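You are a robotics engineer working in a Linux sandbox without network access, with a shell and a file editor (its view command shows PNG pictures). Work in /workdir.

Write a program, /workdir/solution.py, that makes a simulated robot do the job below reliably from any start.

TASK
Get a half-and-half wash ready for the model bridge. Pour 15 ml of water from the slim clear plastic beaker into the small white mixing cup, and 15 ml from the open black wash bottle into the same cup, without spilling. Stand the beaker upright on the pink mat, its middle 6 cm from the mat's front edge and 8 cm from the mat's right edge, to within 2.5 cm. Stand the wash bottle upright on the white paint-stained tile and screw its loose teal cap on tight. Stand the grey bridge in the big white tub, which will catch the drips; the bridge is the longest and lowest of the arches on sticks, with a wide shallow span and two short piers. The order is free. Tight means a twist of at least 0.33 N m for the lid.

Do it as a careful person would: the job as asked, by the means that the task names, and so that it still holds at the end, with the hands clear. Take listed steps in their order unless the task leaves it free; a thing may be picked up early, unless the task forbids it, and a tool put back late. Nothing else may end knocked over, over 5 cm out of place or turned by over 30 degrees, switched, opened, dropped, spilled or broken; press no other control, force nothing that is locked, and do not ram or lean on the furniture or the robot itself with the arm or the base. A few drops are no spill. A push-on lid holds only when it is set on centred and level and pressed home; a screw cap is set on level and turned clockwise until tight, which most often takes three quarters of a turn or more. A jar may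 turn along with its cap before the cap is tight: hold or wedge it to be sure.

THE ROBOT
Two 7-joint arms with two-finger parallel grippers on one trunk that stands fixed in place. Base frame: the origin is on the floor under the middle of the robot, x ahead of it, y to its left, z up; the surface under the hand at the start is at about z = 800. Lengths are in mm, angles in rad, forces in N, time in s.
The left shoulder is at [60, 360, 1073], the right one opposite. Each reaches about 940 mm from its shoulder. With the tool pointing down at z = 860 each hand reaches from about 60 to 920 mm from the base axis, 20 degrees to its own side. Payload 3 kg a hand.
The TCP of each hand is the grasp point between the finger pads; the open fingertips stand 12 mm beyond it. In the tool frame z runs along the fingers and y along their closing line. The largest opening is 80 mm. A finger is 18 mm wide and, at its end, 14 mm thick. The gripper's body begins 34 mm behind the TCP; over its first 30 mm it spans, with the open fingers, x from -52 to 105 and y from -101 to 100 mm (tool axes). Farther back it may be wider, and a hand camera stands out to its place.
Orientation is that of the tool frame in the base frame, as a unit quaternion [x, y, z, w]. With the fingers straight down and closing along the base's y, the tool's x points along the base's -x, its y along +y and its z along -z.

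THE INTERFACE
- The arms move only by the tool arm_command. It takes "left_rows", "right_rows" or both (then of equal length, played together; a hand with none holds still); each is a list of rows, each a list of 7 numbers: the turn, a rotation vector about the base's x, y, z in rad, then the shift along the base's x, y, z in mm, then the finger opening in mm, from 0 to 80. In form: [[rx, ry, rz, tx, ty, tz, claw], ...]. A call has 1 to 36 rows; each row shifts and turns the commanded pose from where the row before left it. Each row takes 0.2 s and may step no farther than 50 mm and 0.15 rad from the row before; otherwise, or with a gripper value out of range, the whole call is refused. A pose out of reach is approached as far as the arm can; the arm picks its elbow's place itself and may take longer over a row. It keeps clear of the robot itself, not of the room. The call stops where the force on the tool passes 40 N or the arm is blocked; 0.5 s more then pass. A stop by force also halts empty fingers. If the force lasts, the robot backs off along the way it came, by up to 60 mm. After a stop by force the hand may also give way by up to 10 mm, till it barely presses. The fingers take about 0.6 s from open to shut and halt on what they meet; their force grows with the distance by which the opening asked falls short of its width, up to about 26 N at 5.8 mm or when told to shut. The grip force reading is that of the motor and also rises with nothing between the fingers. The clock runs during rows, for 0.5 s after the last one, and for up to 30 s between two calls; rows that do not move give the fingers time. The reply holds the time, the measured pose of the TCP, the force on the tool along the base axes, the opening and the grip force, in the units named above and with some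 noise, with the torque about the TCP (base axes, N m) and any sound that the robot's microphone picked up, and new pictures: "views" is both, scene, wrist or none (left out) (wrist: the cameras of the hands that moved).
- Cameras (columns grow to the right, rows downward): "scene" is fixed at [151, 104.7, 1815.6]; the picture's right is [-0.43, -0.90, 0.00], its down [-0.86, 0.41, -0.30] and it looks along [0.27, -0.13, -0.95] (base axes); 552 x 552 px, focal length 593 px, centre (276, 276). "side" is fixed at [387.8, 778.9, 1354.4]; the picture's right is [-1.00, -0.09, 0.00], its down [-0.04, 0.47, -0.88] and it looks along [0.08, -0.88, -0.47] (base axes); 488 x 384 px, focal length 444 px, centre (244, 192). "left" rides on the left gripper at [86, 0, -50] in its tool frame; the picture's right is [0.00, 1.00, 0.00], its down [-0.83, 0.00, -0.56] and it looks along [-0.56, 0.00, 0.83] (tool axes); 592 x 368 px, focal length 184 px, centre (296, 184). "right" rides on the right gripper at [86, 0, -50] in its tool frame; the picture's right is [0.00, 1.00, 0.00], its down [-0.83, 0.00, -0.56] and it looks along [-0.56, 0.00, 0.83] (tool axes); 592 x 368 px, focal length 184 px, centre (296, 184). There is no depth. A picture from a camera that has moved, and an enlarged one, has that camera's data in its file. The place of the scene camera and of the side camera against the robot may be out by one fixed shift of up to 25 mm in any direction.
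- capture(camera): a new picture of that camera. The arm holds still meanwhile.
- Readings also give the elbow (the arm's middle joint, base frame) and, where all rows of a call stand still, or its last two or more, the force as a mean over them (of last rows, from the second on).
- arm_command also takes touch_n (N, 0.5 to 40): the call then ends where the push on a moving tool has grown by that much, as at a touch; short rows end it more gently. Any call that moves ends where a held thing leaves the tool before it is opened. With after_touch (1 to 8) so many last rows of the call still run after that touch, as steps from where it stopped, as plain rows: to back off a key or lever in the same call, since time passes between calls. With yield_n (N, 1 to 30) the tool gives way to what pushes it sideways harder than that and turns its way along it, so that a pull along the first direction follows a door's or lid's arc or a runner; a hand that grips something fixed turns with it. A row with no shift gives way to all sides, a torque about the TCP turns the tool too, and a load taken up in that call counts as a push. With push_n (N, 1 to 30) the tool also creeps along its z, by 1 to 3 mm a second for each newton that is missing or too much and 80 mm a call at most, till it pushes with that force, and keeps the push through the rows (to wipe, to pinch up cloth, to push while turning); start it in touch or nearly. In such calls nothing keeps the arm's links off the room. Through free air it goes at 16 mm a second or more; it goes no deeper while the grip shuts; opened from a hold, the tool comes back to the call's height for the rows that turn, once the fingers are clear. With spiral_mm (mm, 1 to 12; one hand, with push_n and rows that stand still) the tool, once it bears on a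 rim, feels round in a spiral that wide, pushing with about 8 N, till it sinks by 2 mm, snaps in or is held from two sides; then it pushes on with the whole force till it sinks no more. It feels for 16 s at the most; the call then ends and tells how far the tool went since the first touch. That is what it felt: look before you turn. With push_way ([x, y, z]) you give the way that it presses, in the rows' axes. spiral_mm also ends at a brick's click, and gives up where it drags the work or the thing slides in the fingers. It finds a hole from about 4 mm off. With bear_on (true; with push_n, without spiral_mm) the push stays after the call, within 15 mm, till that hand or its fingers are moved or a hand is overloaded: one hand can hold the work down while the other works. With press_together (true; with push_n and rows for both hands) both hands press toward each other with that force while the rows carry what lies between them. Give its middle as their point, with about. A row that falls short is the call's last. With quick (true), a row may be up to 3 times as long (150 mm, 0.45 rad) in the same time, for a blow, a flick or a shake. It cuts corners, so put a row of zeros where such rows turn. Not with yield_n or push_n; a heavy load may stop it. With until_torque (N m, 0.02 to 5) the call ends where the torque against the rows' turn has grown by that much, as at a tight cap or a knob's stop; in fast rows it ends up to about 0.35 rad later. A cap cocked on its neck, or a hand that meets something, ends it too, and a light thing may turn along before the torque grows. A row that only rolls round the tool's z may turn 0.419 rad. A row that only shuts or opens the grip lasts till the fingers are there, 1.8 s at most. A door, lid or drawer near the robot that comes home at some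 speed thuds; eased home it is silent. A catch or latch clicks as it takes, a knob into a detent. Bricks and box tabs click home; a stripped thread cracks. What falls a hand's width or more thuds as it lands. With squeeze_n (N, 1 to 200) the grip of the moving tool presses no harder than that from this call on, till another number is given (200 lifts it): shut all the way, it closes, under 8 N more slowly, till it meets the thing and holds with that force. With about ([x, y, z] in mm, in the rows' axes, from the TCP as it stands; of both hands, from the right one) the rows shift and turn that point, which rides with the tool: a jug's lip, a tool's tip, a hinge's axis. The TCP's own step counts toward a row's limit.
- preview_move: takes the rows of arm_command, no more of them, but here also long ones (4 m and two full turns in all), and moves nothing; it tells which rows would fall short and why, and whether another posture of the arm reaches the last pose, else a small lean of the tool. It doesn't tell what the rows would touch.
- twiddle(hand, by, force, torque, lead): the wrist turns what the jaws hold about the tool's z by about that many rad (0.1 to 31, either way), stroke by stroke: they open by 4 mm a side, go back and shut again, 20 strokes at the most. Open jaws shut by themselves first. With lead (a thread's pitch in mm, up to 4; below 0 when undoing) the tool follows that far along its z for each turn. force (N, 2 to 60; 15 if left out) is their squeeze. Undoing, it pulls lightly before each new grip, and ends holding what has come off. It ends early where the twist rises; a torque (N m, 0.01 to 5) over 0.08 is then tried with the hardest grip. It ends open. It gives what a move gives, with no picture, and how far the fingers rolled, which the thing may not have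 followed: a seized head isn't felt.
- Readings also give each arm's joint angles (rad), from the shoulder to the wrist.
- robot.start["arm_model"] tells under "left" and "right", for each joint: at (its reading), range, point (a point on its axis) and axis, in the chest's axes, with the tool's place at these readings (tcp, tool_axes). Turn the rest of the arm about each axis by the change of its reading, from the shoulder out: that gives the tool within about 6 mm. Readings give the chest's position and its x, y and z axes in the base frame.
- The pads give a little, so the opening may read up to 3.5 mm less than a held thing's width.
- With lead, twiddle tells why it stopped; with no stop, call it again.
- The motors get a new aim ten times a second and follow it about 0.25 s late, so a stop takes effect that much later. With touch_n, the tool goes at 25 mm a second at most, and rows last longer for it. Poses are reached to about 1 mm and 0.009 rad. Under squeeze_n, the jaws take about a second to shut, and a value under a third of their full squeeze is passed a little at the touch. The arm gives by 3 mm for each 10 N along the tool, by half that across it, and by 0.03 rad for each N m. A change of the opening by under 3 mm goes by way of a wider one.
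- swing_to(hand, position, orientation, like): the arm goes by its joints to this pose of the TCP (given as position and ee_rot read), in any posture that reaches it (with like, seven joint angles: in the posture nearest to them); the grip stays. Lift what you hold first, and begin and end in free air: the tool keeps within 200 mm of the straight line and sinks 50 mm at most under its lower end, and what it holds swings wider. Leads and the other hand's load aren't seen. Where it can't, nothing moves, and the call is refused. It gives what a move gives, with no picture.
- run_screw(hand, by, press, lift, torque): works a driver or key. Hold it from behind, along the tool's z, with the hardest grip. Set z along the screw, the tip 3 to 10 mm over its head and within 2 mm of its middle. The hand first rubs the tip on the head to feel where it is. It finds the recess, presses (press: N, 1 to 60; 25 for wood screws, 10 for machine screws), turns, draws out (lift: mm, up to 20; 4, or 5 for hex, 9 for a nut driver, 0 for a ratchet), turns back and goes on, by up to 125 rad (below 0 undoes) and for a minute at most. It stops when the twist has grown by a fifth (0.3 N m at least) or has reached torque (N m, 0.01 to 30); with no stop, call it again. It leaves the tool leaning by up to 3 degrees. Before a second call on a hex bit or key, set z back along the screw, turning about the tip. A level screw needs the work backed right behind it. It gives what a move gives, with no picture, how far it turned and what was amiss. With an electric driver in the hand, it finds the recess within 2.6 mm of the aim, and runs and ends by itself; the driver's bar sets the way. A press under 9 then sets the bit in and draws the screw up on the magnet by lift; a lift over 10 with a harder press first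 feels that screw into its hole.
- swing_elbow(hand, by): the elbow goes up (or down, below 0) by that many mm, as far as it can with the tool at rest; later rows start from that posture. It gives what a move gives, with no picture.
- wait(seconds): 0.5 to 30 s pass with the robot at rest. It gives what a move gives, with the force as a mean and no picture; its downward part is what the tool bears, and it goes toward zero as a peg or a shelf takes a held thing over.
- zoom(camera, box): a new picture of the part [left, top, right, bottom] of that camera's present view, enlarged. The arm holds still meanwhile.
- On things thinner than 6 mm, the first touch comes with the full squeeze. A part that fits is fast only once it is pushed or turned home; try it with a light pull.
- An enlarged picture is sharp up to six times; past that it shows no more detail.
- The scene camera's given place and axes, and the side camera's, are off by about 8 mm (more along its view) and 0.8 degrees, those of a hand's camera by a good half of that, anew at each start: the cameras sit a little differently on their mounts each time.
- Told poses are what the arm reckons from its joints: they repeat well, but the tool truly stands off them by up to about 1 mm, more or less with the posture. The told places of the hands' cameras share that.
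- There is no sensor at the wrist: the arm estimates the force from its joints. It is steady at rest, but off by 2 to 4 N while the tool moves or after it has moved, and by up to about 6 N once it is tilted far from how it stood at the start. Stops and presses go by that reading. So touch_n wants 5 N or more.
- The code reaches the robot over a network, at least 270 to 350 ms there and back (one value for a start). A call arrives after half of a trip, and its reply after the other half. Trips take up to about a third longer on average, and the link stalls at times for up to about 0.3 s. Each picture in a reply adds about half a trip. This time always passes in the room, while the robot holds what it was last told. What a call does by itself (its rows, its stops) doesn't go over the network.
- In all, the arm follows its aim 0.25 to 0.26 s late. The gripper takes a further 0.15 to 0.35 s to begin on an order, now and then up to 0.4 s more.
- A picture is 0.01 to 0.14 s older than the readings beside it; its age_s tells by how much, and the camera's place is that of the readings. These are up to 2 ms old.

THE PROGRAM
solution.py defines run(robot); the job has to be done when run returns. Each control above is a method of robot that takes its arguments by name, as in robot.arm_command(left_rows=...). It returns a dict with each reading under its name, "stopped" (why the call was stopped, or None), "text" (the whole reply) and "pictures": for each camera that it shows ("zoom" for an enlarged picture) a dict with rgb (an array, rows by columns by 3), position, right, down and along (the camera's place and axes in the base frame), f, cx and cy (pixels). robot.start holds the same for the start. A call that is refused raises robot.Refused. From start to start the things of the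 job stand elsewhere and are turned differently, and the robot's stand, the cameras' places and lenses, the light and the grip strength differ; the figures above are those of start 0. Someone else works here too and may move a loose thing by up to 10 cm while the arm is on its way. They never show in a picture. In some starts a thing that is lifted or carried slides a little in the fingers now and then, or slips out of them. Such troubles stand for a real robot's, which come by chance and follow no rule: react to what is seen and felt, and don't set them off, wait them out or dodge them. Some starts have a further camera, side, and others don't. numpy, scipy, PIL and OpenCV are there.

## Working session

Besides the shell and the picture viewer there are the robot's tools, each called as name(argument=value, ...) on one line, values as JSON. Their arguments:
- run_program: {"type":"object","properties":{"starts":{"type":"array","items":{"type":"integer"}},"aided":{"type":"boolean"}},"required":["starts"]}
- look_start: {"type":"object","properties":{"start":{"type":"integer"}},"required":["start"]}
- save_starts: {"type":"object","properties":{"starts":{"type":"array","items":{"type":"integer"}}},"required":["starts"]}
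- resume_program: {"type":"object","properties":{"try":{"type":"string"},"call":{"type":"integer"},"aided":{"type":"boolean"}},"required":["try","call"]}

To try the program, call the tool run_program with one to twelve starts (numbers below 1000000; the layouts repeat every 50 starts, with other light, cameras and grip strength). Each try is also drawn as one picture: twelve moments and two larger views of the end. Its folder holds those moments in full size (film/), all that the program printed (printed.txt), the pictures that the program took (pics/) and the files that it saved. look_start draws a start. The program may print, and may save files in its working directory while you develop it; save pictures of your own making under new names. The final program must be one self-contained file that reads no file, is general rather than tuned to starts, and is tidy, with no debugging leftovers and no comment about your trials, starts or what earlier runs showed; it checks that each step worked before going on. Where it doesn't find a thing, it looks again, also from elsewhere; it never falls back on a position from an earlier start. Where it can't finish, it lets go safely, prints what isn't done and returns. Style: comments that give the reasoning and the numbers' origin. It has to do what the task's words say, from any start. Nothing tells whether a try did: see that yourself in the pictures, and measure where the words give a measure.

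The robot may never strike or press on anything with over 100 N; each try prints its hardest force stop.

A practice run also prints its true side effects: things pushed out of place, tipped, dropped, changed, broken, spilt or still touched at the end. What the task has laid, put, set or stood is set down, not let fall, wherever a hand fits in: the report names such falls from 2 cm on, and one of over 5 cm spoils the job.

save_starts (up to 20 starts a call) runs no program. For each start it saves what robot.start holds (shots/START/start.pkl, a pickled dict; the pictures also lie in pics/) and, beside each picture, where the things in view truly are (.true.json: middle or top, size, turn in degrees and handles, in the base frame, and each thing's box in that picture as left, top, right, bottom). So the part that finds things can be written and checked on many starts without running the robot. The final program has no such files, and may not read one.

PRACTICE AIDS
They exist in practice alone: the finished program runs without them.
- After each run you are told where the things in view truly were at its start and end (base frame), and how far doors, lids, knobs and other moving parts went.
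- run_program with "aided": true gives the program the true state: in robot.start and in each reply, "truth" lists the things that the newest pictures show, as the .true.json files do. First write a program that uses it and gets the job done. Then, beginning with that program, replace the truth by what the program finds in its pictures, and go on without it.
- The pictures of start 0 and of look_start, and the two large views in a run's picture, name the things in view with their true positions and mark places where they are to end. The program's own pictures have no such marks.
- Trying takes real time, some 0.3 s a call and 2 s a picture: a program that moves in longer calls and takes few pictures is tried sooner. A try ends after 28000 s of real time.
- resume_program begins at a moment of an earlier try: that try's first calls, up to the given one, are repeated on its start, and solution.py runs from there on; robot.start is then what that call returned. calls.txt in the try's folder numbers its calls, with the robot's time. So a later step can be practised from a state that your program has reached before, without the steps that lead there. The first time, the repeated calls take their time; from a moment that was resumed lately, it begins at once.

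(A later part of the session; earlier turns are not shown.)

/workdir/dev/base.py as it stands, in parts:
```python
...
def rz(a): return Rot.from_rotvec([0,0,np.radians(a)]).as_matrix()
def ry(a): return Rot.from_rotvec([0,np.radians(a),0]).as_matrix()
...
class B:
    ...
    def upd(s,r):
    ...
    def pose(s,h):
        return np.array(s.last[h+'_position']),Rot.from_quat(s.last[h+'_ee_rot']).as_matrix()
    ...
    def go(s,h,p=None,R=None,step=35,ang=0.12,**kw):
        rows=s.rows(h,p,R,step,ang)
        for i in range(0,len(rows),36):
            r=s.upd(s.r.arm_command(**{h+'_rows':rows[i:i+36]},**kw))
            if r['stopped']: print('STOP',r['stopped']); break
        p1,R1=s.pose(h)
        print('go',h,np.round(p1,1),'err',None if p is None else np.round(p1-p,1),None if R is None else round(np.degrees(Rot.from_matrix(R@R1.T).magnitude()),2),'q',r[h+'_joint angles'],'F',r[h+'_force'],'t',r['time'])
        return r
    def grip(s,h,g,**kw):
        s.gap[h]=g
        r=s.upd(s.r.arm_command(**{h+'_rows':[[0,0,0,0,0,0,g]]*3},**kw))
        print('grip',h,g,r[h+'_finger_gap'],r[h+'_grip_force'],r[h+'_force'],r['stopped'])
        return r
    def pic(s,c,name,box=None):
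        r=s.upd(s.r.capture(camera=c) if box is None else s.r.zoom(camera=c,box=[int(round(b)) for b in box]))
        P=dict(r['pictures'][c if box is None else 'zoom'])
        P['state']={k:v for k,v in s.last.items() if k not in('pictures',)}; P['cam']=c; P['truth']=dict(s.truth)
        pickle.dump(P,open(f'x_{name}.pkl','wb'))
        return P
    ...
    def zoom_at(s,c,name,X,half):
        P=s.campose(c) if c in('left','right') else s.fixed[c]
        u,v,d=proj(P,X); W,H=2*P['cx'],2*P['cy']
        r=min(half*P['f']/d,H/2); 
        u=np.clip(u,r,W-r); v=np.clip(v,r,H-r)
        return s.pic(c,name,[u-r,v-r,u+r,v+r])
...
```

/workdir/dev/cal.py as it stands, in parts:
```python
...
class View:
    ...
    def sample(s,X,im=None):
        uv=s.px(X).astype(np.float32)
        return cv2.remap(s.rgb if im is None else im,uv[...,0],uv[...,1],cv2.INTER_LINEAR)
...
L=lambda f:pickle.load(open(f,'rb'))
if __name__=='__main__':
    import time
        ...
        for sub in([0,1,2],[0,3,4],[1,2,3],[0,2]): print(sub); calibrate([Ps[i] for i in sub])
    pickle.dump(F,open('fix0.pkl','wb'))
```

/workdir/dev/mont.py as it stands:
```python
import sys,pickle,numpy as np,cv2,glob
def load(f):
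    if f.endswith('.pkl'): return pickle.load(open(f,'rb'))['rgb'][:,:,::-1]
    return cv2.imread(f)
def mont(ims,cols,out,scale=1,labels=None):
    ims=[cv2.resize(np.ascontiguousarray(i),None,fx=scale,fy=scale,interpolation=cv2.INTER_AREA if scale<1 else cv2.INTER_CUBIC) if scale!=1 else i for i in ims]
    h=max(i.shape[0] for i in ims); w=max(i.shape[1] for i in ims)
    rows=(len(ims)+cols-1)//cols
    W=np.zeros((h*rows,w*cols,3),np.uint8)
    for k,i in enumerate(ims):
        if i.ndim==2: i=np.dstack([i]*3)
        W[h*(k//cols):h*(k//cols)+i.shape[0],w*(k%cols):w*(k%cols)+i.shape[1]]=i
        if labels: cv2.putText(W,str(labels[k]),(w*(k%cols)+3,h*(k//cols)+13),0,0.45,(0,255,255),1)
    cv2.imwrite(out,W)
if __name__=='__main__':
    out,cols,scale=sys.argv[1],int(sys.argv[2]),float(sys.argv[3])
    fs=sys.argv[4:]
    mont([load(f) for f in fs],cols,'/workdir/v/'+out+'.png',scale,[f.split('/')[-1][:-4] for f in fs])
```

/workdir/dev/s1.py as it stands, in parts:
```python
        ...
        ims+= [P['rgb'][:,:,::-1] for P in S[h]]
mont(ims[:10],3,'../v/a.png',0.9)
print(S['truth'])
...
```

```bash
cd /workdir/dev; cat > k2.py <<'E'
import numpy as np
from scipy.spatial.transform import Rotation as Rot
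class Chain:
    def __init__(self, model, chest):
        self.zero = np.array(model["at"])
        self.low, self.high = np.array(model["range"]).T
        self.point = np.array(model["point"]) + chest
        axis = np.array(model["axis"])
        self.axis = axis / np.linalg.norm(axis, axis=1, keepdims=True)
        self.skew = np.array([np.cross(np.eye(3), a) for a in self.axis])
        self.tcp = np.array(model["tcp"]) + chest
        self.tool = Rot.from_matrix(np.array(model["tool_axes"]).T).as_matrix()
    def forward(self, q):
        d = (q - self.zero)[..., None, None]
        turns = np.eye(3) + np.sin(d) * self.skew + (1 - np.cos(d)) * (self.skew @ self.skew)
        R, t = np.eye(3), np.zeros(3)
        points, axes = np.zeros((2, len(q), 7, 3))
        for i in range(7):
            points[:, i], axes[:, i] = R @ self.point[i] + t, R @ self.axis[i]
            R = R @ turns[:, i]
            t = points[:, i] - R @ self.point[i]
        return R @ self.tcp + t, R @ self.tool, points, axes
    def follow(self, q, p, R, rounds=2):
        for _ in range(rounds):
            p0, R0, points, axes = self.forward(q)
            turn = Rot.from_matrix(R @ R0.transpose(0, 2, 1)).as_rotvec()
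            miss = np.hstack([(p - p0) / 1000, 0.3 * turn])
            Jt = np.concatenate([np.cross(axes, p0[:, None] - points) / 1000, 0.3 * axes], 2)
            step = (Jt @ np.linalg.solve(Jt.transpose(0, 2, 1) @ Jt + 1e-5 * np.eye(6), miss[..., None]))[..., 0]
            step /= np.maximum(1, np.abs(step).max(1, keepdims=True) / 0.4)
            q = np.clip(q + step, self.low, self.high)
        return q, 1000 * np.linalg.norm(miss, axis=1)
    def margin(self, q):
        return np.minimum(q - self.low, self.high - q).min(-1)
    def postures(self, p, R, n=200):
        rng=np.random.default_rng(0)
        q=np.array([0,0,0,2.2,0,1.2,-0.8])+rng.uniform(-1,1,(n,7))*[1.2,.7,1.5,.5,1,.7,2.5]
        q,e=self.follow(q,np.array(p,float),R,25)
        return q[e<1]
E
cat > t1.py <<'E'
from k2 import *
from base import rz,ry
import pickle
np.set_printoptions(precision=2,suppress=True,linewidth=150)
S=pickle.load(open('../shots/0/start.pkl','rb'))
K={h:Chain(S['arm_model'][h],np.array(S['chest position'])) for h in('left','right')}
for h in K: print(h,K[h].low,K[h].high); print(np.hstack([K[h].point,K[h].axis]))
def aim(h,p): return rz(h)@ry(-p)@np.diag([1.,-1,-1])
def show(h,p,R):
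    k=K[h]; q=k.postures(p,R); m=k.margin(q); q=q[m>.15]; el=k.forward(q)[2][:,3]
    print(h,p,len(q)); seen=[]
    for i in np.argsort(-k.margin(q)):
        if all(np.abs(q[i]-s).max()>.6 for s in seen): seen.append(q[i]); print('  ',q[i],k.margin(q[i]).round(2),el[i].round())
show('right',[430,0,1000],aim(270,-90)); show('right',[430,0,1000],aim(240,-90));show('right',[430,0,1000],aim(60,90)); show('left',[430,0,1060],aim(180,0)); show('left',[320,220,900],aim(270,0))
E
python3 t1.py
```

```text
left [-2.86 -1.73 -2.86  0.1  -2.86 -0.58 -3.65] [2.86 1.73 2.86 3.04 2.86 3.12 2.08]
[[  60.    360.   1073.2     0.      0.     -1.  ]
 [  60.    360.   1073.2     0.37    0.93    0.  ]
 [  62.2   359.1  1389.2    -0.01    0.     -1.  ]
 [ 134.7   319.7  1388.6     0.48    0.88   -0.  ]
 [ 479.8   132.   1391.4    -0.86    0.47    0.2 ]
 [ 479.8   132.   1391.4     0.48    0.88   -0.  ]
 [ 557.     90.   1284.3     0.      0.      1.  ]]
right [-2.86 -1.73 -2.86  0.1  -2.86 -0.58 -3.65] [2.86 1.73 2.86 3.04 2.86 3.12 2.08]
[[  60.   -360.   1073.2     0.      0.      1.  ]
 [  60.   -360.   1073.2    -0.05    1.      0.  ]
 [ -79.2  -366.4  1356.8    -0.44   -0.02    0.9 ]
 [  -5.8  -356.   1393.1    -0.12    0.99   -0.04]
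 [ 374.7  -312.3  1305.9     0.9     0.1    -0.42]
 [ 374.7  -312.3  1305.9    -0.11    0.99   -0.  ]
 [ 462.   -303.2  1198.8    -0.     -0.     -1.  ]]
right [430, 0, 1000] 121
   [-1.01  1.04  1.52  2.52  1.55  0.47 -2.85] 0.52 [ 276. -548. 1230.]
   [ 2.15 -0.86 -1.65  2.52  1.63  0.63 -2.85] 0.52 [ 262. -519. 1275.]
   [-0.87  0.39  1.32  2.53  1.81  1.05 -2.78] 0.5 [ 211. -415. 1358.]
   [-0.26  0.13  0.69  2.55  1.92  1.31 -2.72] 0.49 [ 173. -335. 1379.]
   [ 0.36  0.1   0.07  2.56  1.95  1.37 -2.69] 0.48 [ 163. -315. 1380.]
   [ 1.04  0.12 -0.61  2.56  1.99  1.43 -2.67] 0.48 [ 153. -295. 1379.]
   [-1.49 -0.27  1.92  2.58  2.07  1.58 -2.61] 0.46 [ 129. -244. 1371.]
   [ 1.69  0.29 -1.26  2.58  2.08  1.6  -2.6 ] 0.46 [ 125. -236. 1368.]
   [-1.2  -0.97  1.67  2.65  2.55  2.07 -2.23] 0.31 [  41.  -83. 1246.]
   [ 1.96  1.09 -1.46  2.66  2.67  2.13 -2.14] 0.19 [  28.  -66. 1212.]
   [-0.85  1.54  1.22  2.2  -2.34 -0.36  0.55] 0.19 [ 327. -547. 1054.]
   [-1.04  1.58  1.56  2.61  0.87  0.   -2.46] 0.15 [ 291. -591. 1070.]
right [430, 0, 1000] 65
   [-1.05  0.35  1.64  2.69  2.62  0.99 -3.23] 0.24 [ 183. -409. 1372.]
   [ 1.98 -0.18 -1.37  2.7   2.66  1.07 -3.08] 0.21 [ 150. -363. 1387.]
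   [ 1.3  -0.05 -0.66  2.72  2.69  1.13 -2.97] 0.17 [ 122. -327. 1392.]
   [ 0.67 -0.04 -0.03  2.72  2.7   1.14 -2.95] 0.17 [ 115. -319. 1392.]
   [ 0.05 -0.05  0.6   2.72  2.7   1.16 -2.92] 0.16 [ 109. -311. 1392.]
right [430, 0, 1000] 76
   [-1.02  0.62  1.56  2.66  2.6   0.86 -0.31] 0.26 [ 227. -473. 1330.]
   [ 2.11 -0.43 -1.53  2.68  2.61  0.95 -0.15] 0.25 [ 197. -428. 1362.]
   [ 1.53 -0.07 -0.9   2.71  2.68  1.12  0.15] 0.18 [ 126. -332. 1392.]
   [ 0.91 -0.04 -0.27  2.72  2.69  1.14  0.19] 0.17 [ 117. -322. 1392.]
   [ 0.31 -0.05  0.34  2.72  2.7   1.15  0.21] 0.16 [ 112. -315. 1392.]
left [430, 0, 1060] 161
   [-0.83 -0.78  1.36  2.14  0.79  1.31  0.2 ] 0.9 [ -23.  151. 1310.]
   [-1.04  0.29  1.88  2.18 -0.32  1.07  1.01] 0.85 [ 162.  378. 1383.]
   [-0.33 -0.17  1.06  2.19  0.17  1.04  0.64] 0.85 [  70.  287. 1391.]
   [ 1.62 -0.12 -0.82  2.19 -0.1   1.03  0.85] 0.84 [ 120.  339. 1394.]
   [ 0.28 -0.09  0.48  2.19  0.05  1.03  0.74] 0.84 [  92.  311. 1395.]
   [ 0.98 -0.08 -0.21  2.19 -0.02  1.03  0.79] 0.84 [ 104.  324. 1395.]
   [-0.68  1.06  1.83  2.11 -1.    1.51  1.48] 0.6 [ 316.  465. 1247.]
   [ 2.19  1.17 -1.86  2.1   1.08  1.6   0.02] 0.56 [ -39.   84. 1218.]
left [320, 220, 900] 0
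```

```bash
cd /workdir/dev; cat > x_common.py <<'E'
def aim(h,p): return rz(h)@ry(-p)@np.diag([1.,-1,-1])
def swing(b,K,h,p,R,q7=None):
    k=K[h]; q=k.postures(p,R,400); q0=np.array(b.last[h+'_joint angles'])
    c=np.abs(q-q0)[:,:6].max(1)-4*np.minimum(k.margin(q),.3)+(0.3*np.abs(q-q0)[:,6] if q7 is None else 2*np.abs(q[:,6]-q7))
    q=q[c.argmin()]; t=b.last['time']
    r=b.upd(b.r.swing_to(hand=h,position=list(map(float,p)),orientation=Rot.from_matrix(R).as_quat().tolist(),like=q.tolist()))
    print('swing',h,q.round(2),'got',r[h+'_joint angles'],'dq',np.abs(q-q0).max().round(2),'dt',round(r['time']-t,1),r['stopped'],r[h+'_position'])
    return r
E
cat > e6.py <<'E'
def run(robot):
    b=B(robot); S=pickle.load(open('/workdir/shots/0/start.pkl','rb')) if 'arm_model' not in robot.start else robot.start
    K={h:Chain(S['arm_model'][h],np.array(S['chest position'])) for h in('left','right')}
    h='right'; T=b.truth; H=150
    swing(b,K,'left',[380,480,1050],aim(180,0))
    r=swing(b,K,h,[320,220,900],aim(180,0)); print(r['text'][:300])
    b.go(h,[320,220,814.5],aim(180,0),step=20); b.grip(h,0)
    b.go(h,[320,220,960]); swing(b,K,h,[347,-30,960],aim(345,0),q7=-3); b.go(h,[347,-30,916],aim(345,0)); 
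    swing(b,K,'left',[430,150,1000],aim(90,-90))
    t=lambda:print([(n,T[n]['centre'],T[n]['yaw'],T[n]['tilt']) for n in('lid','wash bottle') if n in T])
    r=b.go(h,[347,-30,890],aim(345,0),step=2,touch_n=6)
    r=b.upd(robot.arm_command(right_rows=[[0,0,-.3,0,0,0,0]]*15,push_n=8,until_torque=.3,views='wrist'))
    print(r['stopped'],r['right_position'],r['right_force'],r['right_ft_torque'],r['right_joint angles'],r['time']); t()
    p,R=b.pose(h); b.go(h,p+[0,0,15],step=5,views='wrist'); t()
    b.go(h,[430,0,1060],aim(180,0),step=25,views='wrist'); t(); b.pic('left','h0')
    b.go('left',[430,0,1000],aim(90,-90),step=25); b.grip('left',0); b.pic('left','h1'); t()
    for i in range(8):
        r=b.upd(robot.arm_command(right_rows=[[0,0,-.05,0,0,0,0]]*4+[[0]*7]*2,views='wrist'))
        print(i,r['stopped'],r['right_position'],r['right_force'],r['right_ft_torque'],r['left_ft_torque'],r['right_joint angles'][6],r['time'],[l for l in r['text'].split('\n') if 'sound' in l]); t()
        if abs(r['right_ft_torque'][2])>1.0: break
    b.grip('left',80); b.go('left',[430,150,1000]); b.go(h,[347,-29,910],step=25); b.go(h,[347,-29,890],step=3,touch_n=6); b.grip(h,80); b.go(h,[347,-29,1000],views='wrist'); t()
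E
cat base.py k2.py x_common.py e6.py > ../solution.py
```

```text
(no output)
```

resume_program(try="006_start0", call=67, aided=true)

```text
start 0: the program ran to its end; ended at 178 s after 30 calls; force stops 0; side effects: none; picture: runs/009_start0/film.png
truly, at the start (base frame, mm): water beaker middle [335.0, -318.0, 836.0], turned 70.0 degrees; mixing cup middle [437.0, -228.0, 821.0], turned -175.0 degrees; craft mat middle [800.0, 70.0, 792.0], turned -90.0 degrees; wash bottle middle [335.0, -150.0, 845.0], turned 132.0 degrees; palette tile middle [347.0, -29.0, 803.0], turned 120.0 degrees; low model bridge arch middle [771.0, 209.0, 810.0], turned -104.0 degrees; slop tub middle [440.0, 243.0, 840.0], turned -19.0 degrees; booth light switch middle [720.0, 138.0, 1181.0], turned to 24.0 degrees (shut -24.0, open 24.0); booth fan switch middle [706.0, 192.0, 1181.0], turned to -24.0 degrees (shut -24.0, open 24.0); flat paintbrush middle [655.0, -290.0, 806.0], turned 86.0 degrees; mixing cup middle [710.0, -340.0, 823.0], turned -70.0 degrees; left-hand brick wing wall middle [595.0, -124.0, 806.0], turned -87.0 degrees; right-hand stone wing wall middle [595.0, 18.0, 806.0], turned -88.0 degrees; right-hand brick wing wall middle [590.0, -54.0, 806.0], turned -93.0 degrees; rinse jar middle [760.0, -470.0, 842.0], turned -90.0 degrees; left-hand stone wing wall middle [739.0, 23.0, 806.0], turned -94.0 degrees
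truly, at the end (base frame, mm): water beaker middle [560.0, -319.0, 838.0], turned 70.0 degrees; mixing cup middle [437.0, -228.0, 821.0], turned -175.0 degrees; craft mat middle [800.0, 70.0, 792.0], turned -90.0 degrees; wash bottle middle [349.0, -29.0, 852.0], turned -103.0 degrees; palette tile middle [347.0, -29.0, 803.0], turned 120.0 degrees; low model bridge arch middle [771.0, 209.0, 810.0], turned -104.0 degrees; slop tub middle [383.0, 315.0, 840.0], turned -21.0 degrees; lid middle [320.0, 220.0, 808.0], turned -90.0 degrees; right-hand stone wing wall middle [595.0, 18.0, 806.0], turned -88.0 degrees; booth fan switch middle [706.0, 192.0, 1181.0], turned to -24.0 degrees (shut -24.0, open 24.0); right-hand brick wing wall middle [590.0, -54.0, 806.0], turned -93.0 degrees; booth light switch middle [720.0, 138.0, 1181.0], turned to 24.0 degrees (shut -24.0, open 24.0); left-hand brick wing wall middle [595.0, -124.0, 806.0], turned -87.0 degrees; left-hand stone wing wall middle [739.0, 23.0, 806.0], turned -94.0 degrees; left-hand brick wing wall middle [732.0, 374.0, 811.0], turned -121.0 degrees; flat paintbrush middle [655.0, -290.0, 806.0], turned 86.0 degrees
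truly, parts that move: booth light switch turns from -24 (shut) to 24 (open) degrees: 24 at the start, 24 to 24 on the way, 24 at the end; booth fan switch turns from -24 (shut) to 24 (open) degrees: -24 at the start, -24 to -24 on the way, -24 at the end; airbrush trigger slides from 0 (shut) to 4 (open) mm: -0 at the start, -0 to -0 on the way, -0 at the end
52.0], -103.0, 0)]
0 None [429.7, -0.5, 1060.3] [0.0, -0.8, -0.7] [0.09, -0.01, -0.02] [0.01, -0.31, -0.16] 0.295 150.9 []
[('lid', [320.0, 220.0, 808.0], -90.0, 0), ('wash bottle', [349.0, -29.0, 852.0], -103.0, 0)]
1 None [429.5, -0.3, 1060.3] [-1.1, 0.5, -0.9] [-0.23, -0.14, -0.01] [0.0, -0.3, -0.12] 0.485 153.1 []
[('lid', [320.0, 220.0, 808.0], -90.0, 0), ('wash bottle', [349.0, -29.0, 852.0], -103.0, 0)]
2 None [429.5, 0.1, 1060.0] [-1.0, 0.2, -0.5] [-0.09, -0.04, -0.01] [-0.03, -0.33, -0.11] 0.668 155.3 []
[('lid', [320.0, 220.0, 808.0], -90.0, 0), ('wash bottle', [349.0, -29.0, 852.0], -103.0, 0)]
3 None [429.3, 0.1, 1060.0] [-0.9, -1.4, -1.1] [0.04, -0.04, 0.05] [0.0, -0.32, -0.14] 0.859 157.5 []
[('lid', [320.0, 220.0, 808.0], -90.0, 0), ('wash bottle', [349.0, -29.0, 852.0], -103.0, 0)]
4 None [429.6, -0.2, 1060.1] [-0.9, 0.2, 0.3] [0.04, -0.03, -0.06] [0.03, -0.26, -0.22] 1.045 159.7 []
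[('lid', [320.0, 220.0, 808.0], -90.0, 0), ('wash bottle', [349.0, -29.0, 852.0], -103.0, 0)]
5 None [429.6, -0.0, 1060.2] [-0.4, -0.7, -0.4] [-0.06, 0.01, -0.08] [-0.08, -0.21, -0.2] 1.236 161.9 []
[('lid', [320.0, 220.0, 808.0], -90.0, 0), ('wash bottle', [349.0, -29.0, 852.0], -103.0, 0)]
6 None [429.6, -0.1, 1059.9] [-1.3, -1.6, -0.6] [0.16, -0.09, -0.07] [-0.14, -0.25, -0.08] 1.421 164.2 []
[('lid', [320.0, 220.0, 808.0], -90.0, 0), ('wash bottle', [349.0, -29.0, 852.0], -103.0, 0)]
7 None [429.0, -0.0, 1060.6] [-1.3, -0.4, -0.8] [0.04, -0.09, 0.12] [-0.04, -0.29, -0.04] 1.611 166.3 []
[('lid', [320.0, 220.0, 808.0], -90.0, 0), ('wash bottle', [349.0, -29.0, 852.0], -103.0, 0)]
grip left 80 80.0 0.0 [-3.3, 3.4, -1.2] None
go left [429.1 150.4 999.8] err [-0.9  0.4 -0.2] None q [1.574, -1.131, -1.599, 2.74, 0.867, 0.593, -2.372] F [-1.0, 3.2, 0.3] t 170.4
go right [346.7 -28.7 909.8] err [-0.3  0.3 -0.2] None q [-0.686, -1.34, 1.492, 2.475, 1.365, 1.44, 1.583] F [-0.5, 0.0, 0.7] t 172.8
STOP stopped in row 2 (right hand): the force on the tool changed by as much as was asked; the commanded pose now lies on the row's line, as far along as the tool got
go right [346.8 -28.5 908.9] err [-0.2  0.5 18.9] None q [-0.688, -1.339, 1.496, 2.473, 1.365, 1.436, 1.583] F [-0.5, 0.0, 0.3] t 174.1
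grip right 80 79.7 0.0 [-0.4, -1.3, -0.9] None
go right [346.9 -29.3 999.7] err [-0.1 -0.3 -0.3] None q [-0.674, -1.307, 1.276, 2.416, 1.176, 1.564, 1.611] F [-1.2, -0.2, -1.5] t 177.6
[('lid', [320.0, 220.0, 808.0], -90.0, 0), ('wash bottle', [349.0, -29.0, 852.0], -103.0, 0)]
```

```bash
cd /workdir; head -24 runs/009_start0/printed.txt | cut -c1-250; tail -32 runs/009_start0/calls.txt | head -12 | cut -c1-200
```

```text
swing left [-0.01 -0.67 -0.34  2.72 -0.24  1.07 -0.16] got [-0.017, -0.663, -0.328, 2.717, -0.225, 1.073, -0.171] dq 0.17 dt 1.3 None [380.2, 479.7, 1050.2]
swing right [-0.91 -1.39  1.62  1.78  1.4   1.49  0.46] got [-0.911, -1.37, 1.634, 1.782, 1.386, 1.468, 0.464] dq 0.89 dt 2.5 None [319.8, 219.6, 899.8]
time: 114.2
left_position: [380.0, 480.2, 1050.3]
left_ee_rot: [0.0, 1.0, 0.0, 0.0]
left_force: [-0.1, 2.3, -2.3]
left_ft_torque: [-0.15, -0.17, 0.04]
left_finger_gap: 80.0
left_grip_force: 0.0
left_joint angles: [-0.019, -0.665, -0.326, 2.719, -0.227, 1.073, -0.169]
left_elbow: [-74.1, 383.9, 1370.
go right [321.1 224.5 832.4] err [ 1.1  4.5 17.9] 5.44 q [-0.929, -1.309, 1.827, 1.829, 1.452, 1.204, 0.414] F [-6.7, -1.7, 35.7] t 116.1
grip right 0 0.0 20.4 [-3.6, -1.9, 32.1] None
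go right [318.3 216.1 942. ] err [ -1.7  -3.9 -18. ] None q [-0.901, -1.211, 1.648, 1.787, 1.232, 1.426, 0.496] F [-0.8, -1.4, -1.0] t 120.0
swing right [-0.64 -1.17  1.38  2.46  1.17  1.37 -2.84] got [-0.614, -1.07, 1.386, 2.473, 1.117, 1.29, -2.808] dq 3.33 dt 5.5 None [347.0, -30.2, 959.6]
go right [346.7 -29.3 916.5] err [-0.3  0.7  0.5] 0.24 q [-0.658, -1.066, 1.508, 2.489, 1.203, 1.215, -2.833] F [-2.0, -0.8, -0.3] t 126.7
swing left [ 1.58 -1.12 -1.6   2.74  0.88  0.6  -2.38] got [1.578, -1.138, -1.599, 2.74, 0.867, 0.586, -2.374] dq 2.22 dt 4.0 None [429.9, 150.2, 1000.1]
STOP stopped in row 7 (right hand): the force on the tool changed by as much as was asked; the commanded pose now lies on the row's line, as far along as the tool got
go right [347.6 -29.8 909. ] err [ 0.6  0.2 19. ] 0.13 q [-0.667, -1.059, 1.529, 2.491, 1.215, 1.197, -2.836] F [-0.8, -1.3, 1.3] t 132.9
None [347.4, -30.0, 908.9] [-1.5, -0.8, 8.2] [0.01, 0.04, 0.13] [-0.677, -1.274, 1.504, 2.485, 1.339, 1.37, 1.614] 137.8
[('lid', [320.0, 220.0, 808.0], -90.0, 0), ('wash bottle', [348.0, -29.0, 852.0], -103.0, 0)]
go right [347.1 -30.1 920. ] err [-0.3 -0.1 -3.9] None q [-0.672, -1.283, 1.473, 2.482, 1.319, 1.398, 1.614] F [-0.3, -0.7, -1.0] t 139.3
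[('lid', [320.0, 220.0, 808.0], -90.0, 0), ('wash bottle', [349.0, -29.0, 852.0], -103.0, 0)]
go right [ 4.2970e+02 -6.0000e-01  1.0604e+03] err [-0.3 -0.6  0.4] 0.26 q [-0.878, -0.937, 1.337, 2.121, 0.916, 1.426, 0.115] F [-1.7, -1.0, -1.5] t 143.2
66 106.3 s arm_command
67 110.4 s arm_command
68 111.7 s swing_to
69 114.2 s swing_to
70 116.1 s arm_command
71 118.3 s arm_command
72 120.0 s arm_command
73 125.5 s swing_to
74 126.7 s arm_command
75 130.7 s swing_to
76 132.9 s arm_command
77 137.8 s arm_command
```

View /workdir/runs/009_start0/film.png

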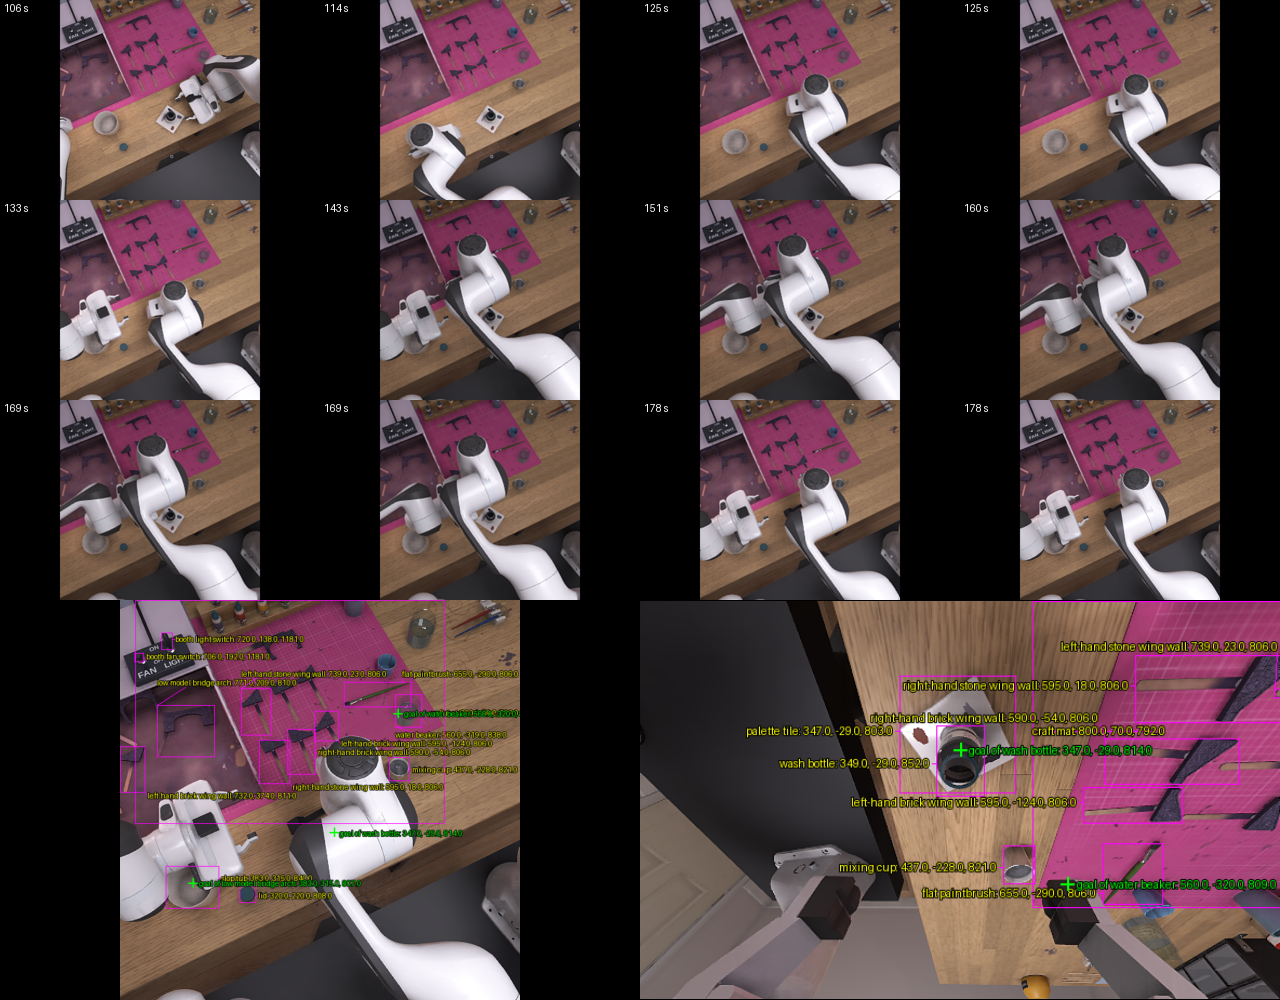

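```bash
cd /workdir/dev; sed -i 's/r=swing(b,K,h,\[320,220,900\],aim(180,0)); print(r\[.text.\]\[:300\])/r=swing(b,K,h,[320,220,900],aim(235,0))/; s/b.go(h,\[320,220,814.5\],aim(180,0),step=20)/b.go(h,[320,220,814.5],aim(235,0),step=20)/' e6.py; grep -n 235 e6.py; cat base.py k2.py x_common.py e6.py > ../solution.py
```

```text
6:    r=swing(b,K,h,[320,220,900],aim(235,0))
7:    b.go(h,[320,220,814.5],aim(235,0),step=20); b.grip(h,0)
```

resume_program(try="006_start0", call=67, aided=true)

```text
start 0: the program ran to its end; ended at 177 s after 30 calls; force stops 0; side effects: none; picture: runs/010_start0/film.png
truly, at the start (base frame, mm): water beaker middle [335.0, -318.0, 836.0], turned 70.0 degrees; mixing cup middle [437.0, -228.0, 821.0], turned -175.0 degrees; craft mat middle [800.0, 70.0, 792.0], turned -90.0 degrees; wash bottle middle [335.0, -150.0, 845.0], turned 132.0 degrees; palette tile middle [347.0, -29.0, 803.0], turned 120.0 degrees; low model bridge arch middle [771.0, 209.0, 810.0], turned -104.0 degrees; slop tub middle [440.0, 243.0, 840.0], turned -19.0 degrees; booth light switch middle [720.0, 138.0, 1181.0], turned to 24.0 degrees (shut -24.0, open 24.0); booth fan switch middle [706.0, 192.0, 1181.0], turned to -24.0 degrees (shut -24.0, open 24.0); flat paintbrush middle [655.0, -290.0, 806.0], turned 86.0 degrees; mixing cup middle [710.0, -340.0, 823.0], turned -70.0 degrees; left-hand brick wing wall middle [595.0, -124.0, 806.0], turned -87.0 degrees; right-hand stone wing wall middle [595.0, 18.0, 806.0], turned -88.0 degrees; right-hand brick wing wall middle [590.0, -54.0, 806.0], turned -93.0 degrees; rinse jar middle [760.0, -470.0, 842.0], turned -90.0 degrees; left-hand stone wing wall middle [739.0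, 23.0, 806.0], turned -94.0 degrees
truly, at the end (base frame, mm): water beaker middle [560.0, -319.0, 838.0], turned 70.0 degrees; mixing cup middle [437.0, -228.0, 821.0], turned -175.0 degrees; craft mat middle [800.0, 70.0, 792.0], turned -90.0 degrees; wash bottle middle [347.0, -27.0, 852.0], turned -160.0 degrees; palette tile middle [347.0, -29.0, 803.0], turned 120.0 degrees; low model bridge arch middle [771.0, 209.0, 810.0], turned -104.0 degrees; slop tub middle [383.0, 316.0, 840.0], turned -21.0 degrees; lid middle [347.0, -27.0, 893.0], turned 139.0 degrees; right-hand stone wing wall middle [595.0, 18.0, 806.0], turned -88.0 degrees; booth fan switch middle [706.0, 192.0, 1181.0], turned to -24.0 degrees (shut -24.0, open 24.0); right-hand brick wing wall middle [590.0, -54.0, 806.0], turned -93.0 degrees; booth light switch middle [720.0, 138.0, 1181.0], turned to 24.0 degrees (shut -24.0, open 24.0); left-hand brick wing wall middle [595.0, -124.0, 806.0], turned -87.0 degrees; left-hand stone wing wall middle [739.0, 23.0, 806.0], turned -94.0 degrees; left-hand brick wing wall middle [732.0, 374.0, 811.0], turned -121.0 degrees; flat paintbrush middle [655.0, -290.0, 806.0], turned 86.0 degrees
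truly, parts that move: booth light switch turns from -24 (shut) to 24 (open) degrees: 24 at the start, 24 to 24 on the way, 24 at the end; booth fan switch turns from -24 (shut) to 24 (open) degrees: -24 at the start, -24 to -24 on the way, -24 at the end; airbrush trigger slides from 0 (shut) to 4 (open) mm: -0 at the start, -0 to -0 on the way, -0 at the end
 bottle', [430.0, 1.0, 1011.0], -151.0, 0)]
0 None [430.0, 0.8, 1059.9] [-0.8, 0.3, -0.1] [0.01, -0.05, 0.04] [0.13, -0.32, -0.12] 0.305 149.9 []
[('lid', [430.0, 1.0, 1052.0], -156.0, 0), ('wash bottle', [430.0, 1.0, 1011.0], -151.0, 0)]
1 None [429.9, 0.7, 1059.7] [-0.9, -1.4, 0.1] [0.14, -0.03, 0.01] [0.16, -0.33, 0.03] 0.485 152.2 []
[('lid', [430.0, 1.0, 1052.0], -168.0, 0), ('wash bottle', [430.0, 1.0, 1011.0], -151.0, 0)]
2 None [430.1, 0.1, 1059.8] [-2.0, -2.5, -1.0] [0.28, -0.17, 0.02] [0.07, -0.32, -0.15] 0.668 154.3 []
[('lid', [430.0, 1.0, 1052.0], -179.0, 0), ('wash bottle', [430.0, 1.0, 1011.0], -151.0, 0)]
3 None [430.1, 0.0, 1060.0] [-0.5, 0.7, -3.8] [-0.07, 0.01, -0.02] [0.0, -0.28, -0.24] 0.857 156.6 []
[('lid', [430.0, 1.0, 1052.0], 170.0, 0), ('wash bottle', [430.0, 1.0, 1011.0], -151.0, 0)]
4 None [429.8, 0.2, 1059.9] [-2.8, -2.3, -2.5] [-0.13, 0.01, 0.25] [-0.07, -0.32, -0.52] 1.035 158.8 []
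[('lid', [430.0, 1.0, 1052.0], 159.0, 0), ('wash bottle', [429.0, 1.0, 1011.0], -151.0, 0)]
5 None [429.5, 1.1, 1059.3] [-4.5, 0.3, -1.8] [0.04, 0.1, 0.57] [0.18, -0.28, -0.49] 1.218 161.0 []
[('lid', [430.0, 2.0, 1052.0], 148.0, 0), ('wash bottle', [430.0, 2.0, 1011.0], -157.0, 0)]
6 None [429.9, 0.0, 1059.4] [-1.6, -2.4, -1.5] [0.03, 0.02, 0.41] [-0.1, -0.26, -0.63] 1.407 163.2 []
[('lid', [430.0, 3.0, 1052.0], 145.0, 0), ('wash bottle', [430.0, 3.0, 1011.0], -157.0, 0)]
7 None [429.6, 0.3, 1059.6] [-1.9, -3.7, -1.7] [0.04, 0.15, 0.47] [-0.04, -0.35, -0.42] 1.597 165.4 []
[('lid', [430.0, 4.0, 1052.0], 140.0, 1), ('wash bottle', [430.0, 3.0, 1011.0], -158.0, 1)]
grip left 80 79.7 0.0 [-2.5, 4.1, -2.1] None
go left [428.9 149.9 999.3] err [-1.1 -0.1 -0.7] None q [1.576, -1.141, -1.599, 2.744, 0.855, 0.581, -2.368] F [-2.7, 3.5, -1.5] t 169.2
go right [346.9 -29.8 910.2] err [-0.1 -0.8  0.2] None q [-0.684, -1.328, 1.492, 2.48, 1.365, 1.428, 1.578] F [-1.5, -0.9, -1.0] t 171.5
STOP stopped in row 5 (right hand): the force on the tool changed by as much as was asked; the commanded pose now lies on the row's line, as far along as the tool got
go right [347.4 -29.6 900.8] err [ 0.4 -0.6 10.8] None q [-0.688, -1.325, 1.518, 2.482, 1.382, 1.41, 1.576] F [-1.4, -1.8, 0.8] t 173.3
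grip right 80 79.7 0.1 [-0.8, -1.9, -1.8] None
go right [346.1 -28.8 999.4] err [-0.9  0.2 -0.6] None q [-0.665, -1.29, 1.276, 2.421, 1.173, 1.548, 1.614] F [-1.6, -0.1, -1.3] t 177.0
[('lid', [347.0, -27.0, 893.0], 139.0, 0), ('wash bottle', [347.0, -27.0, 852.0], -160.0, 0)]
```

```bash
cd /workdir; head -22 runs/010_start0/printed.txt | cut -c1-250
```

```text
swing left [-0.01 -0.67 -0.34  2.72 -0.24  1.07 -0.16] got [-0.016, -0.665, -0.328, 2.719, -0.225, 1.073, -0.171] dq 0.17 dt 1.3 None [380.0, 479.5, 1050.2]
swing right [-0.92 -1.26  1.71  1.79  1.29  1.38 -0.48] got [-0.925, -1.246, 1.721, 1.785, 1.278, 1.361, -0.473] dq 0.88 dt 2.6 None [320.2, 220.2, 899.1]
go right [320.1 220.  815.5] err [0.1 0.  1. ] 0.26 q [-0.963, -1.333, 1.847, 1.777, 1.384, 1.255, -0.494] F [-1.5, -0.1, 0.5] t 116.1
grip right 0 32.9 25.8 [-1.2, -1.0, -0.7] None
go right [319.2 219.6 959.9] err [-0.8 -0.4 -0.1] None q [-0.906, -1.187, 1.632, 1.766, 1.204, 1.438, -0.454] F [-1.2, -1.8, -1.0] t 120.0
swing right [-0.64 -1.17  1.38  2.46  1.17  1.37 -2.84] got [-0.613, -1.072, 1.386, 2.473, 1.115, 1.288, -2.803] dq 2.38 dt 4.2 None [346.7, -29.9, 959.9]
go right [347.2 -30.6 916. ] err [ 0.2 -0.6  0. ] 0.55 q [-0.66, -1.066, 1.508, 2.491, 1.204, 1.218, -2.845] F [-1.2, -0.8, -0.1] t 125.5
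swing left [ 1.58 -1.12 -1.6   2.74  0.88  0.6  -2.38] got [1.576, -1.14, -1.6, 2.74, 0.862, 0.585, -2.374] dq 2.22 dt 4.0 None [429.8, 150.0, 1000.0]
STOP stopped in row 5 (right hand): the force on the tool changed by as much as was asked; the commanded pose now lies on the row's line, as far along as the tool got
go right [347.6 -30.  912.4] err [ 0.6  0.  22.4] 0.55 q [-0.665, -1.063, 1.52, 2.489, 1.208, 1.208, -2.845] F [-2.1, -1.9, -1.5] t 131.3
None [347.7, -30.4, 900.8] [-1.2, -1.2, 8.4] [0.05, 0.19, 0.04] [-0.684, -1.267, 1.527, 2.482, 1.344, 1.354, 1.62] 137.0
[('lid', [348.0, -30.0, 893.0], 122.0, 0), ('wash bottle', [348.0, -30.0, 852.0], 116.0, 0)]
go right [347.9 -30.6 912.9] err [ 0.2 -0.2 -2.9] None q [-0.679, -1.271, 1.494, 2.478, 1.321, 1.381, 1.618] F [-1.7, -2.0, -2.3] t 138.6
[('lid', [348.0, -30.0, 905.0], 122.0, 0), ('wash bottle', [348.0, -30.0, 864.0], 116.0, 0)]
go right [4.2990e+02 9.0000e-01 1.0602e+03] err [-0.1  0.9  0.2] 0.36 q [-0.88, -0.929, 1.342, 2.115, 0.909, 1.421, 0.122] F [-0.8, -1.8, -2.4] t 142.6
[('lid', [430.0, 1.0, 1053.0], -145.0, 1), ('wash bottle', [429.0, 1.0, 1011.0], -151.0, 1)]
go left [ 4.300e+02 -4.000e-01  9.998e+02] err [ 0.  -0.4 -0.2] 0.0 q [2.114, -1.491, -1.567, 2.566, 1.136, 0.075, -2.662] F [-3.1, 3.1, -0.2] t 145.6
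grip left 0 43.1 25.6 [-2.2, 4.0, -1.3] None
[('lid', [430.0, 1.0, 1053.0], -145.0, 0), ('wash bottle', [430.0, 1.0, 1011.0], -151.0, 0)]
0 None [430.0, 0.8, 1059.9] [-0.8, 0.3, -0.1] [0.01, -0.05, 0.04] [0.13, -0.32, -0.12] 0.305 149.9 []
[('lid', [430.0, 1.0, 1052.0], -156.0, 0), ('wash bottle', [430.0, 1.0, 1011.0], -151.0, 0)]
1 None [429.9, 0.7, 1059.7] [-0.9, -1.4, 0.1] [0.14, -0.03, 0.01] [0.16, -0.33, 0.03] 0.485 152.2 []
```

```bash
cd /workdir/dev; ls ../runs/004_start0/*.pkl ../runs/005_start0/*.pkl | xargs -n1 basename | tr '\n' ' '; cat > t2.py <<'E'
from cal import *
from mont import mont
F=L('fix0.pkl')
def ortho(v,x0,x1,y0,y1,z,res,grid=20,gain=1.3):
    xs=np.arange(x1,x0,-res); ys=np.arange(y1,y0,-res)
    X,Y=np.meshgrid(xs,ys,indexing='ij')
    im=np.clip(v.sample(np.stack([X,Y,np.full(X.shape,z)],-1))[:,:,::-1]*gain,0,255).astype(np.uint8).copy()
    for x in np.arange(np.ceil(x0/grid)*grid,x1,grid):
        r=int((x1-x)/res); cv2.putText(im,'%d'%x,(0,r),0,0.35,(0,255,255))
        for y in np.arange(np.ceil(y0/grid)*grid,y1,grid):
            c=int((y1-y)/res); cv2.circle(im,(c,r),1,(0,255,0),-1); cv2.putText(im,'%d'%y,(c-10,10),0,0.35,(0,255,255))
    return im
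if __name__=='__main__':
  ims=[]
  for n in('br','l1'):
    P=L(f'../runs/004_start0/x_{n}.pkl'); v=View(P,F[P['cam']]); print(v.o,P['f'])
    ims+=[P['rgb'][:,:,::-1],ortho(v,680,880,100,380,815,.4)]
  mont(ims,2,'../v/a.png')
E
python3 t2.py
```

```text
x_aker_low.pkl x_aker_side.pkl x_aker_top.pkl x_br.pkl x_br_side.pkl x_cap.pkl x_cup_low.pkl x_cup_side.pkl x_cup_top.pkl x_l0.pkl x_l1.pkl x_r0.pkl x_r1.pkl x_r2.pkl x_s0.pkl x_sd1.pkl x_ttle_low.pkl x_ttle_side.pkl x_ttle_top.pkl x_beaker_lv.pkl x_bottle_lv.pkl x_bottle_lv2.pkl x_cal_left0.pkl x_cal_left1.pkl x_cal_left2.pkl x_cal_left3.pkl x_cal_left4.pkl x_cal_right0.pkl x_cal_right1.pkl x_cal_right2.pkl x_cal_right3.pkl x_cal_right4.pkl x_cap_lv.pkl x_cup_lv.pkl x_cup_top.pkl x_hand_x.pkl x_hand_x30.pkl x_hand_y.pkl x_hand_y_full.pkl x_tub_lv.pkl [576.24040241 278.35299266 934.46651212] 414.6
[576.34027053 278.35277355 934.46628056] 183.7
```

View /workdir/v/a.png

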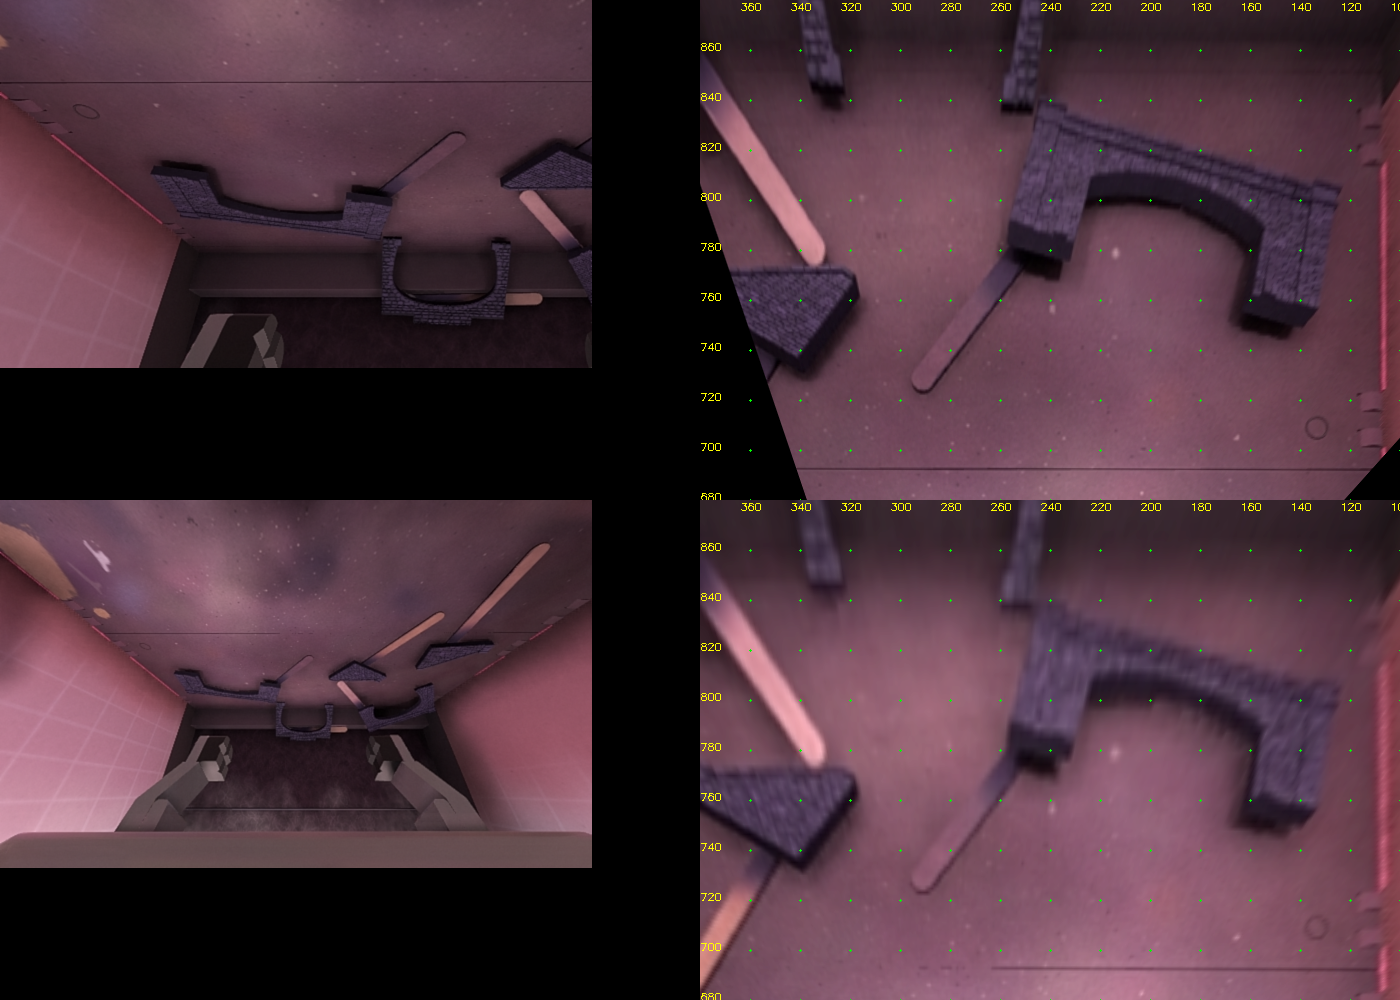

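```bash
cd /workdir/dev; cat > e7.py <<'E'
def run(robot):
    b=B(robot); S=robot.start; b.fixed=S['pictures']
    K={h:Chain(S['arm_model'][h],np.array(S['chest position'])) for h in('left','right')}
    h='left'; T=b.truth
    t=lambda:print([(n,T[n]['centre'],T[n]['yaw'],T[n]['tilt'],T[n]['foot_top_z']) for n in T if 'arch' in n or 'tub' in n or 'portal' in n])
    b.go(h,[420,260,1100],step=45)
    R=aim(-14,35); G=np.array([792.5,241,822.5])
    swing(b,K,h,[560,270,950],R); b.gap[h]=42
    b.go(h,G-R[:,2]*60,R); b.pic(h,'b0'); b.zoom_at(h,'b0z',[790,205,815],85); t()
    b.go(h,G,R,step=15); b.pic(h,'b1'); b.grip(h,0); b.pic(h,'b2'); t()
    b.go(h,G+[-15,3,12],R,step=8); b.pic(h,'b3'); t()
    b.go(h,G+[-70,10,25],R); R2=aim(31,35); P=np.array([630,270,822.5])
    b.go(h,P+[0,0,25],R2); b.go(h,P,R2,step=8); b.grip(h,42); b.go(h,P+[0,0,60],R2); b.pic(h,'b4'); t()
    # pier centre
    C=P+rz(45)@(np.array([810.5,236,822.5])-G); R3=aim(-59,40); G2=C-rz(-59)[:,0]*2; G2[2]=821.5; b.gap[h]=80
    b.go(h,G2-R3[:,2]*60,R3); b.pic(h,'b5'); b.go(h,G2,R3,step=15); b.pic(h,'b6'); b.grip(h,0); b.pic(h,'b7'); t()
    b.go(h,G2+[0,0,130],R3,step=25); b.pic(h,'b8'); t()
    b.go('right',[330,-20,960],aim(65,60))
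    hd=-40; u=rz(hd)[:,0]
    for i in range(2):
        tub=np.array(T['slop tub']['centre']); tub[2]=800
        R4=aim(hd,-28); e=np.radians(68); tcp=tub-u*(14+107*np.cos(e))+[0,0,3+107*np.sin(e)]
        b.go(h,tcp+[0,0,100]+u*10,R4); b.pic(h,'b9'); t()
    b.zoom_at('right','r0',tub+[0,0,90],120)
    b.go(h,tcp+[0,0,15]+u*6,R4,step=20); b.go(h,tcp+[0,0,-12]+u*6,R4,step=3,touch_n=5); b.pic(h,'b10'); t(); b.zoom_at('right','r1',tub+[0,0,90],120)
    b.grip(h,80); b.pic(h,'b11'); t(); p,_=b.pose(h); b.go(h,p+[0,0,90]); b.pic(h,'b12'); t(); b.zoom_at('right','r2',tub+[0,0,90],120); b.zoom_at('side','r3',tub+[0,0,90],120)
E
cat base.py k2.py x_common.py e7.py > ../solution.py
```

```text
(no output)
```

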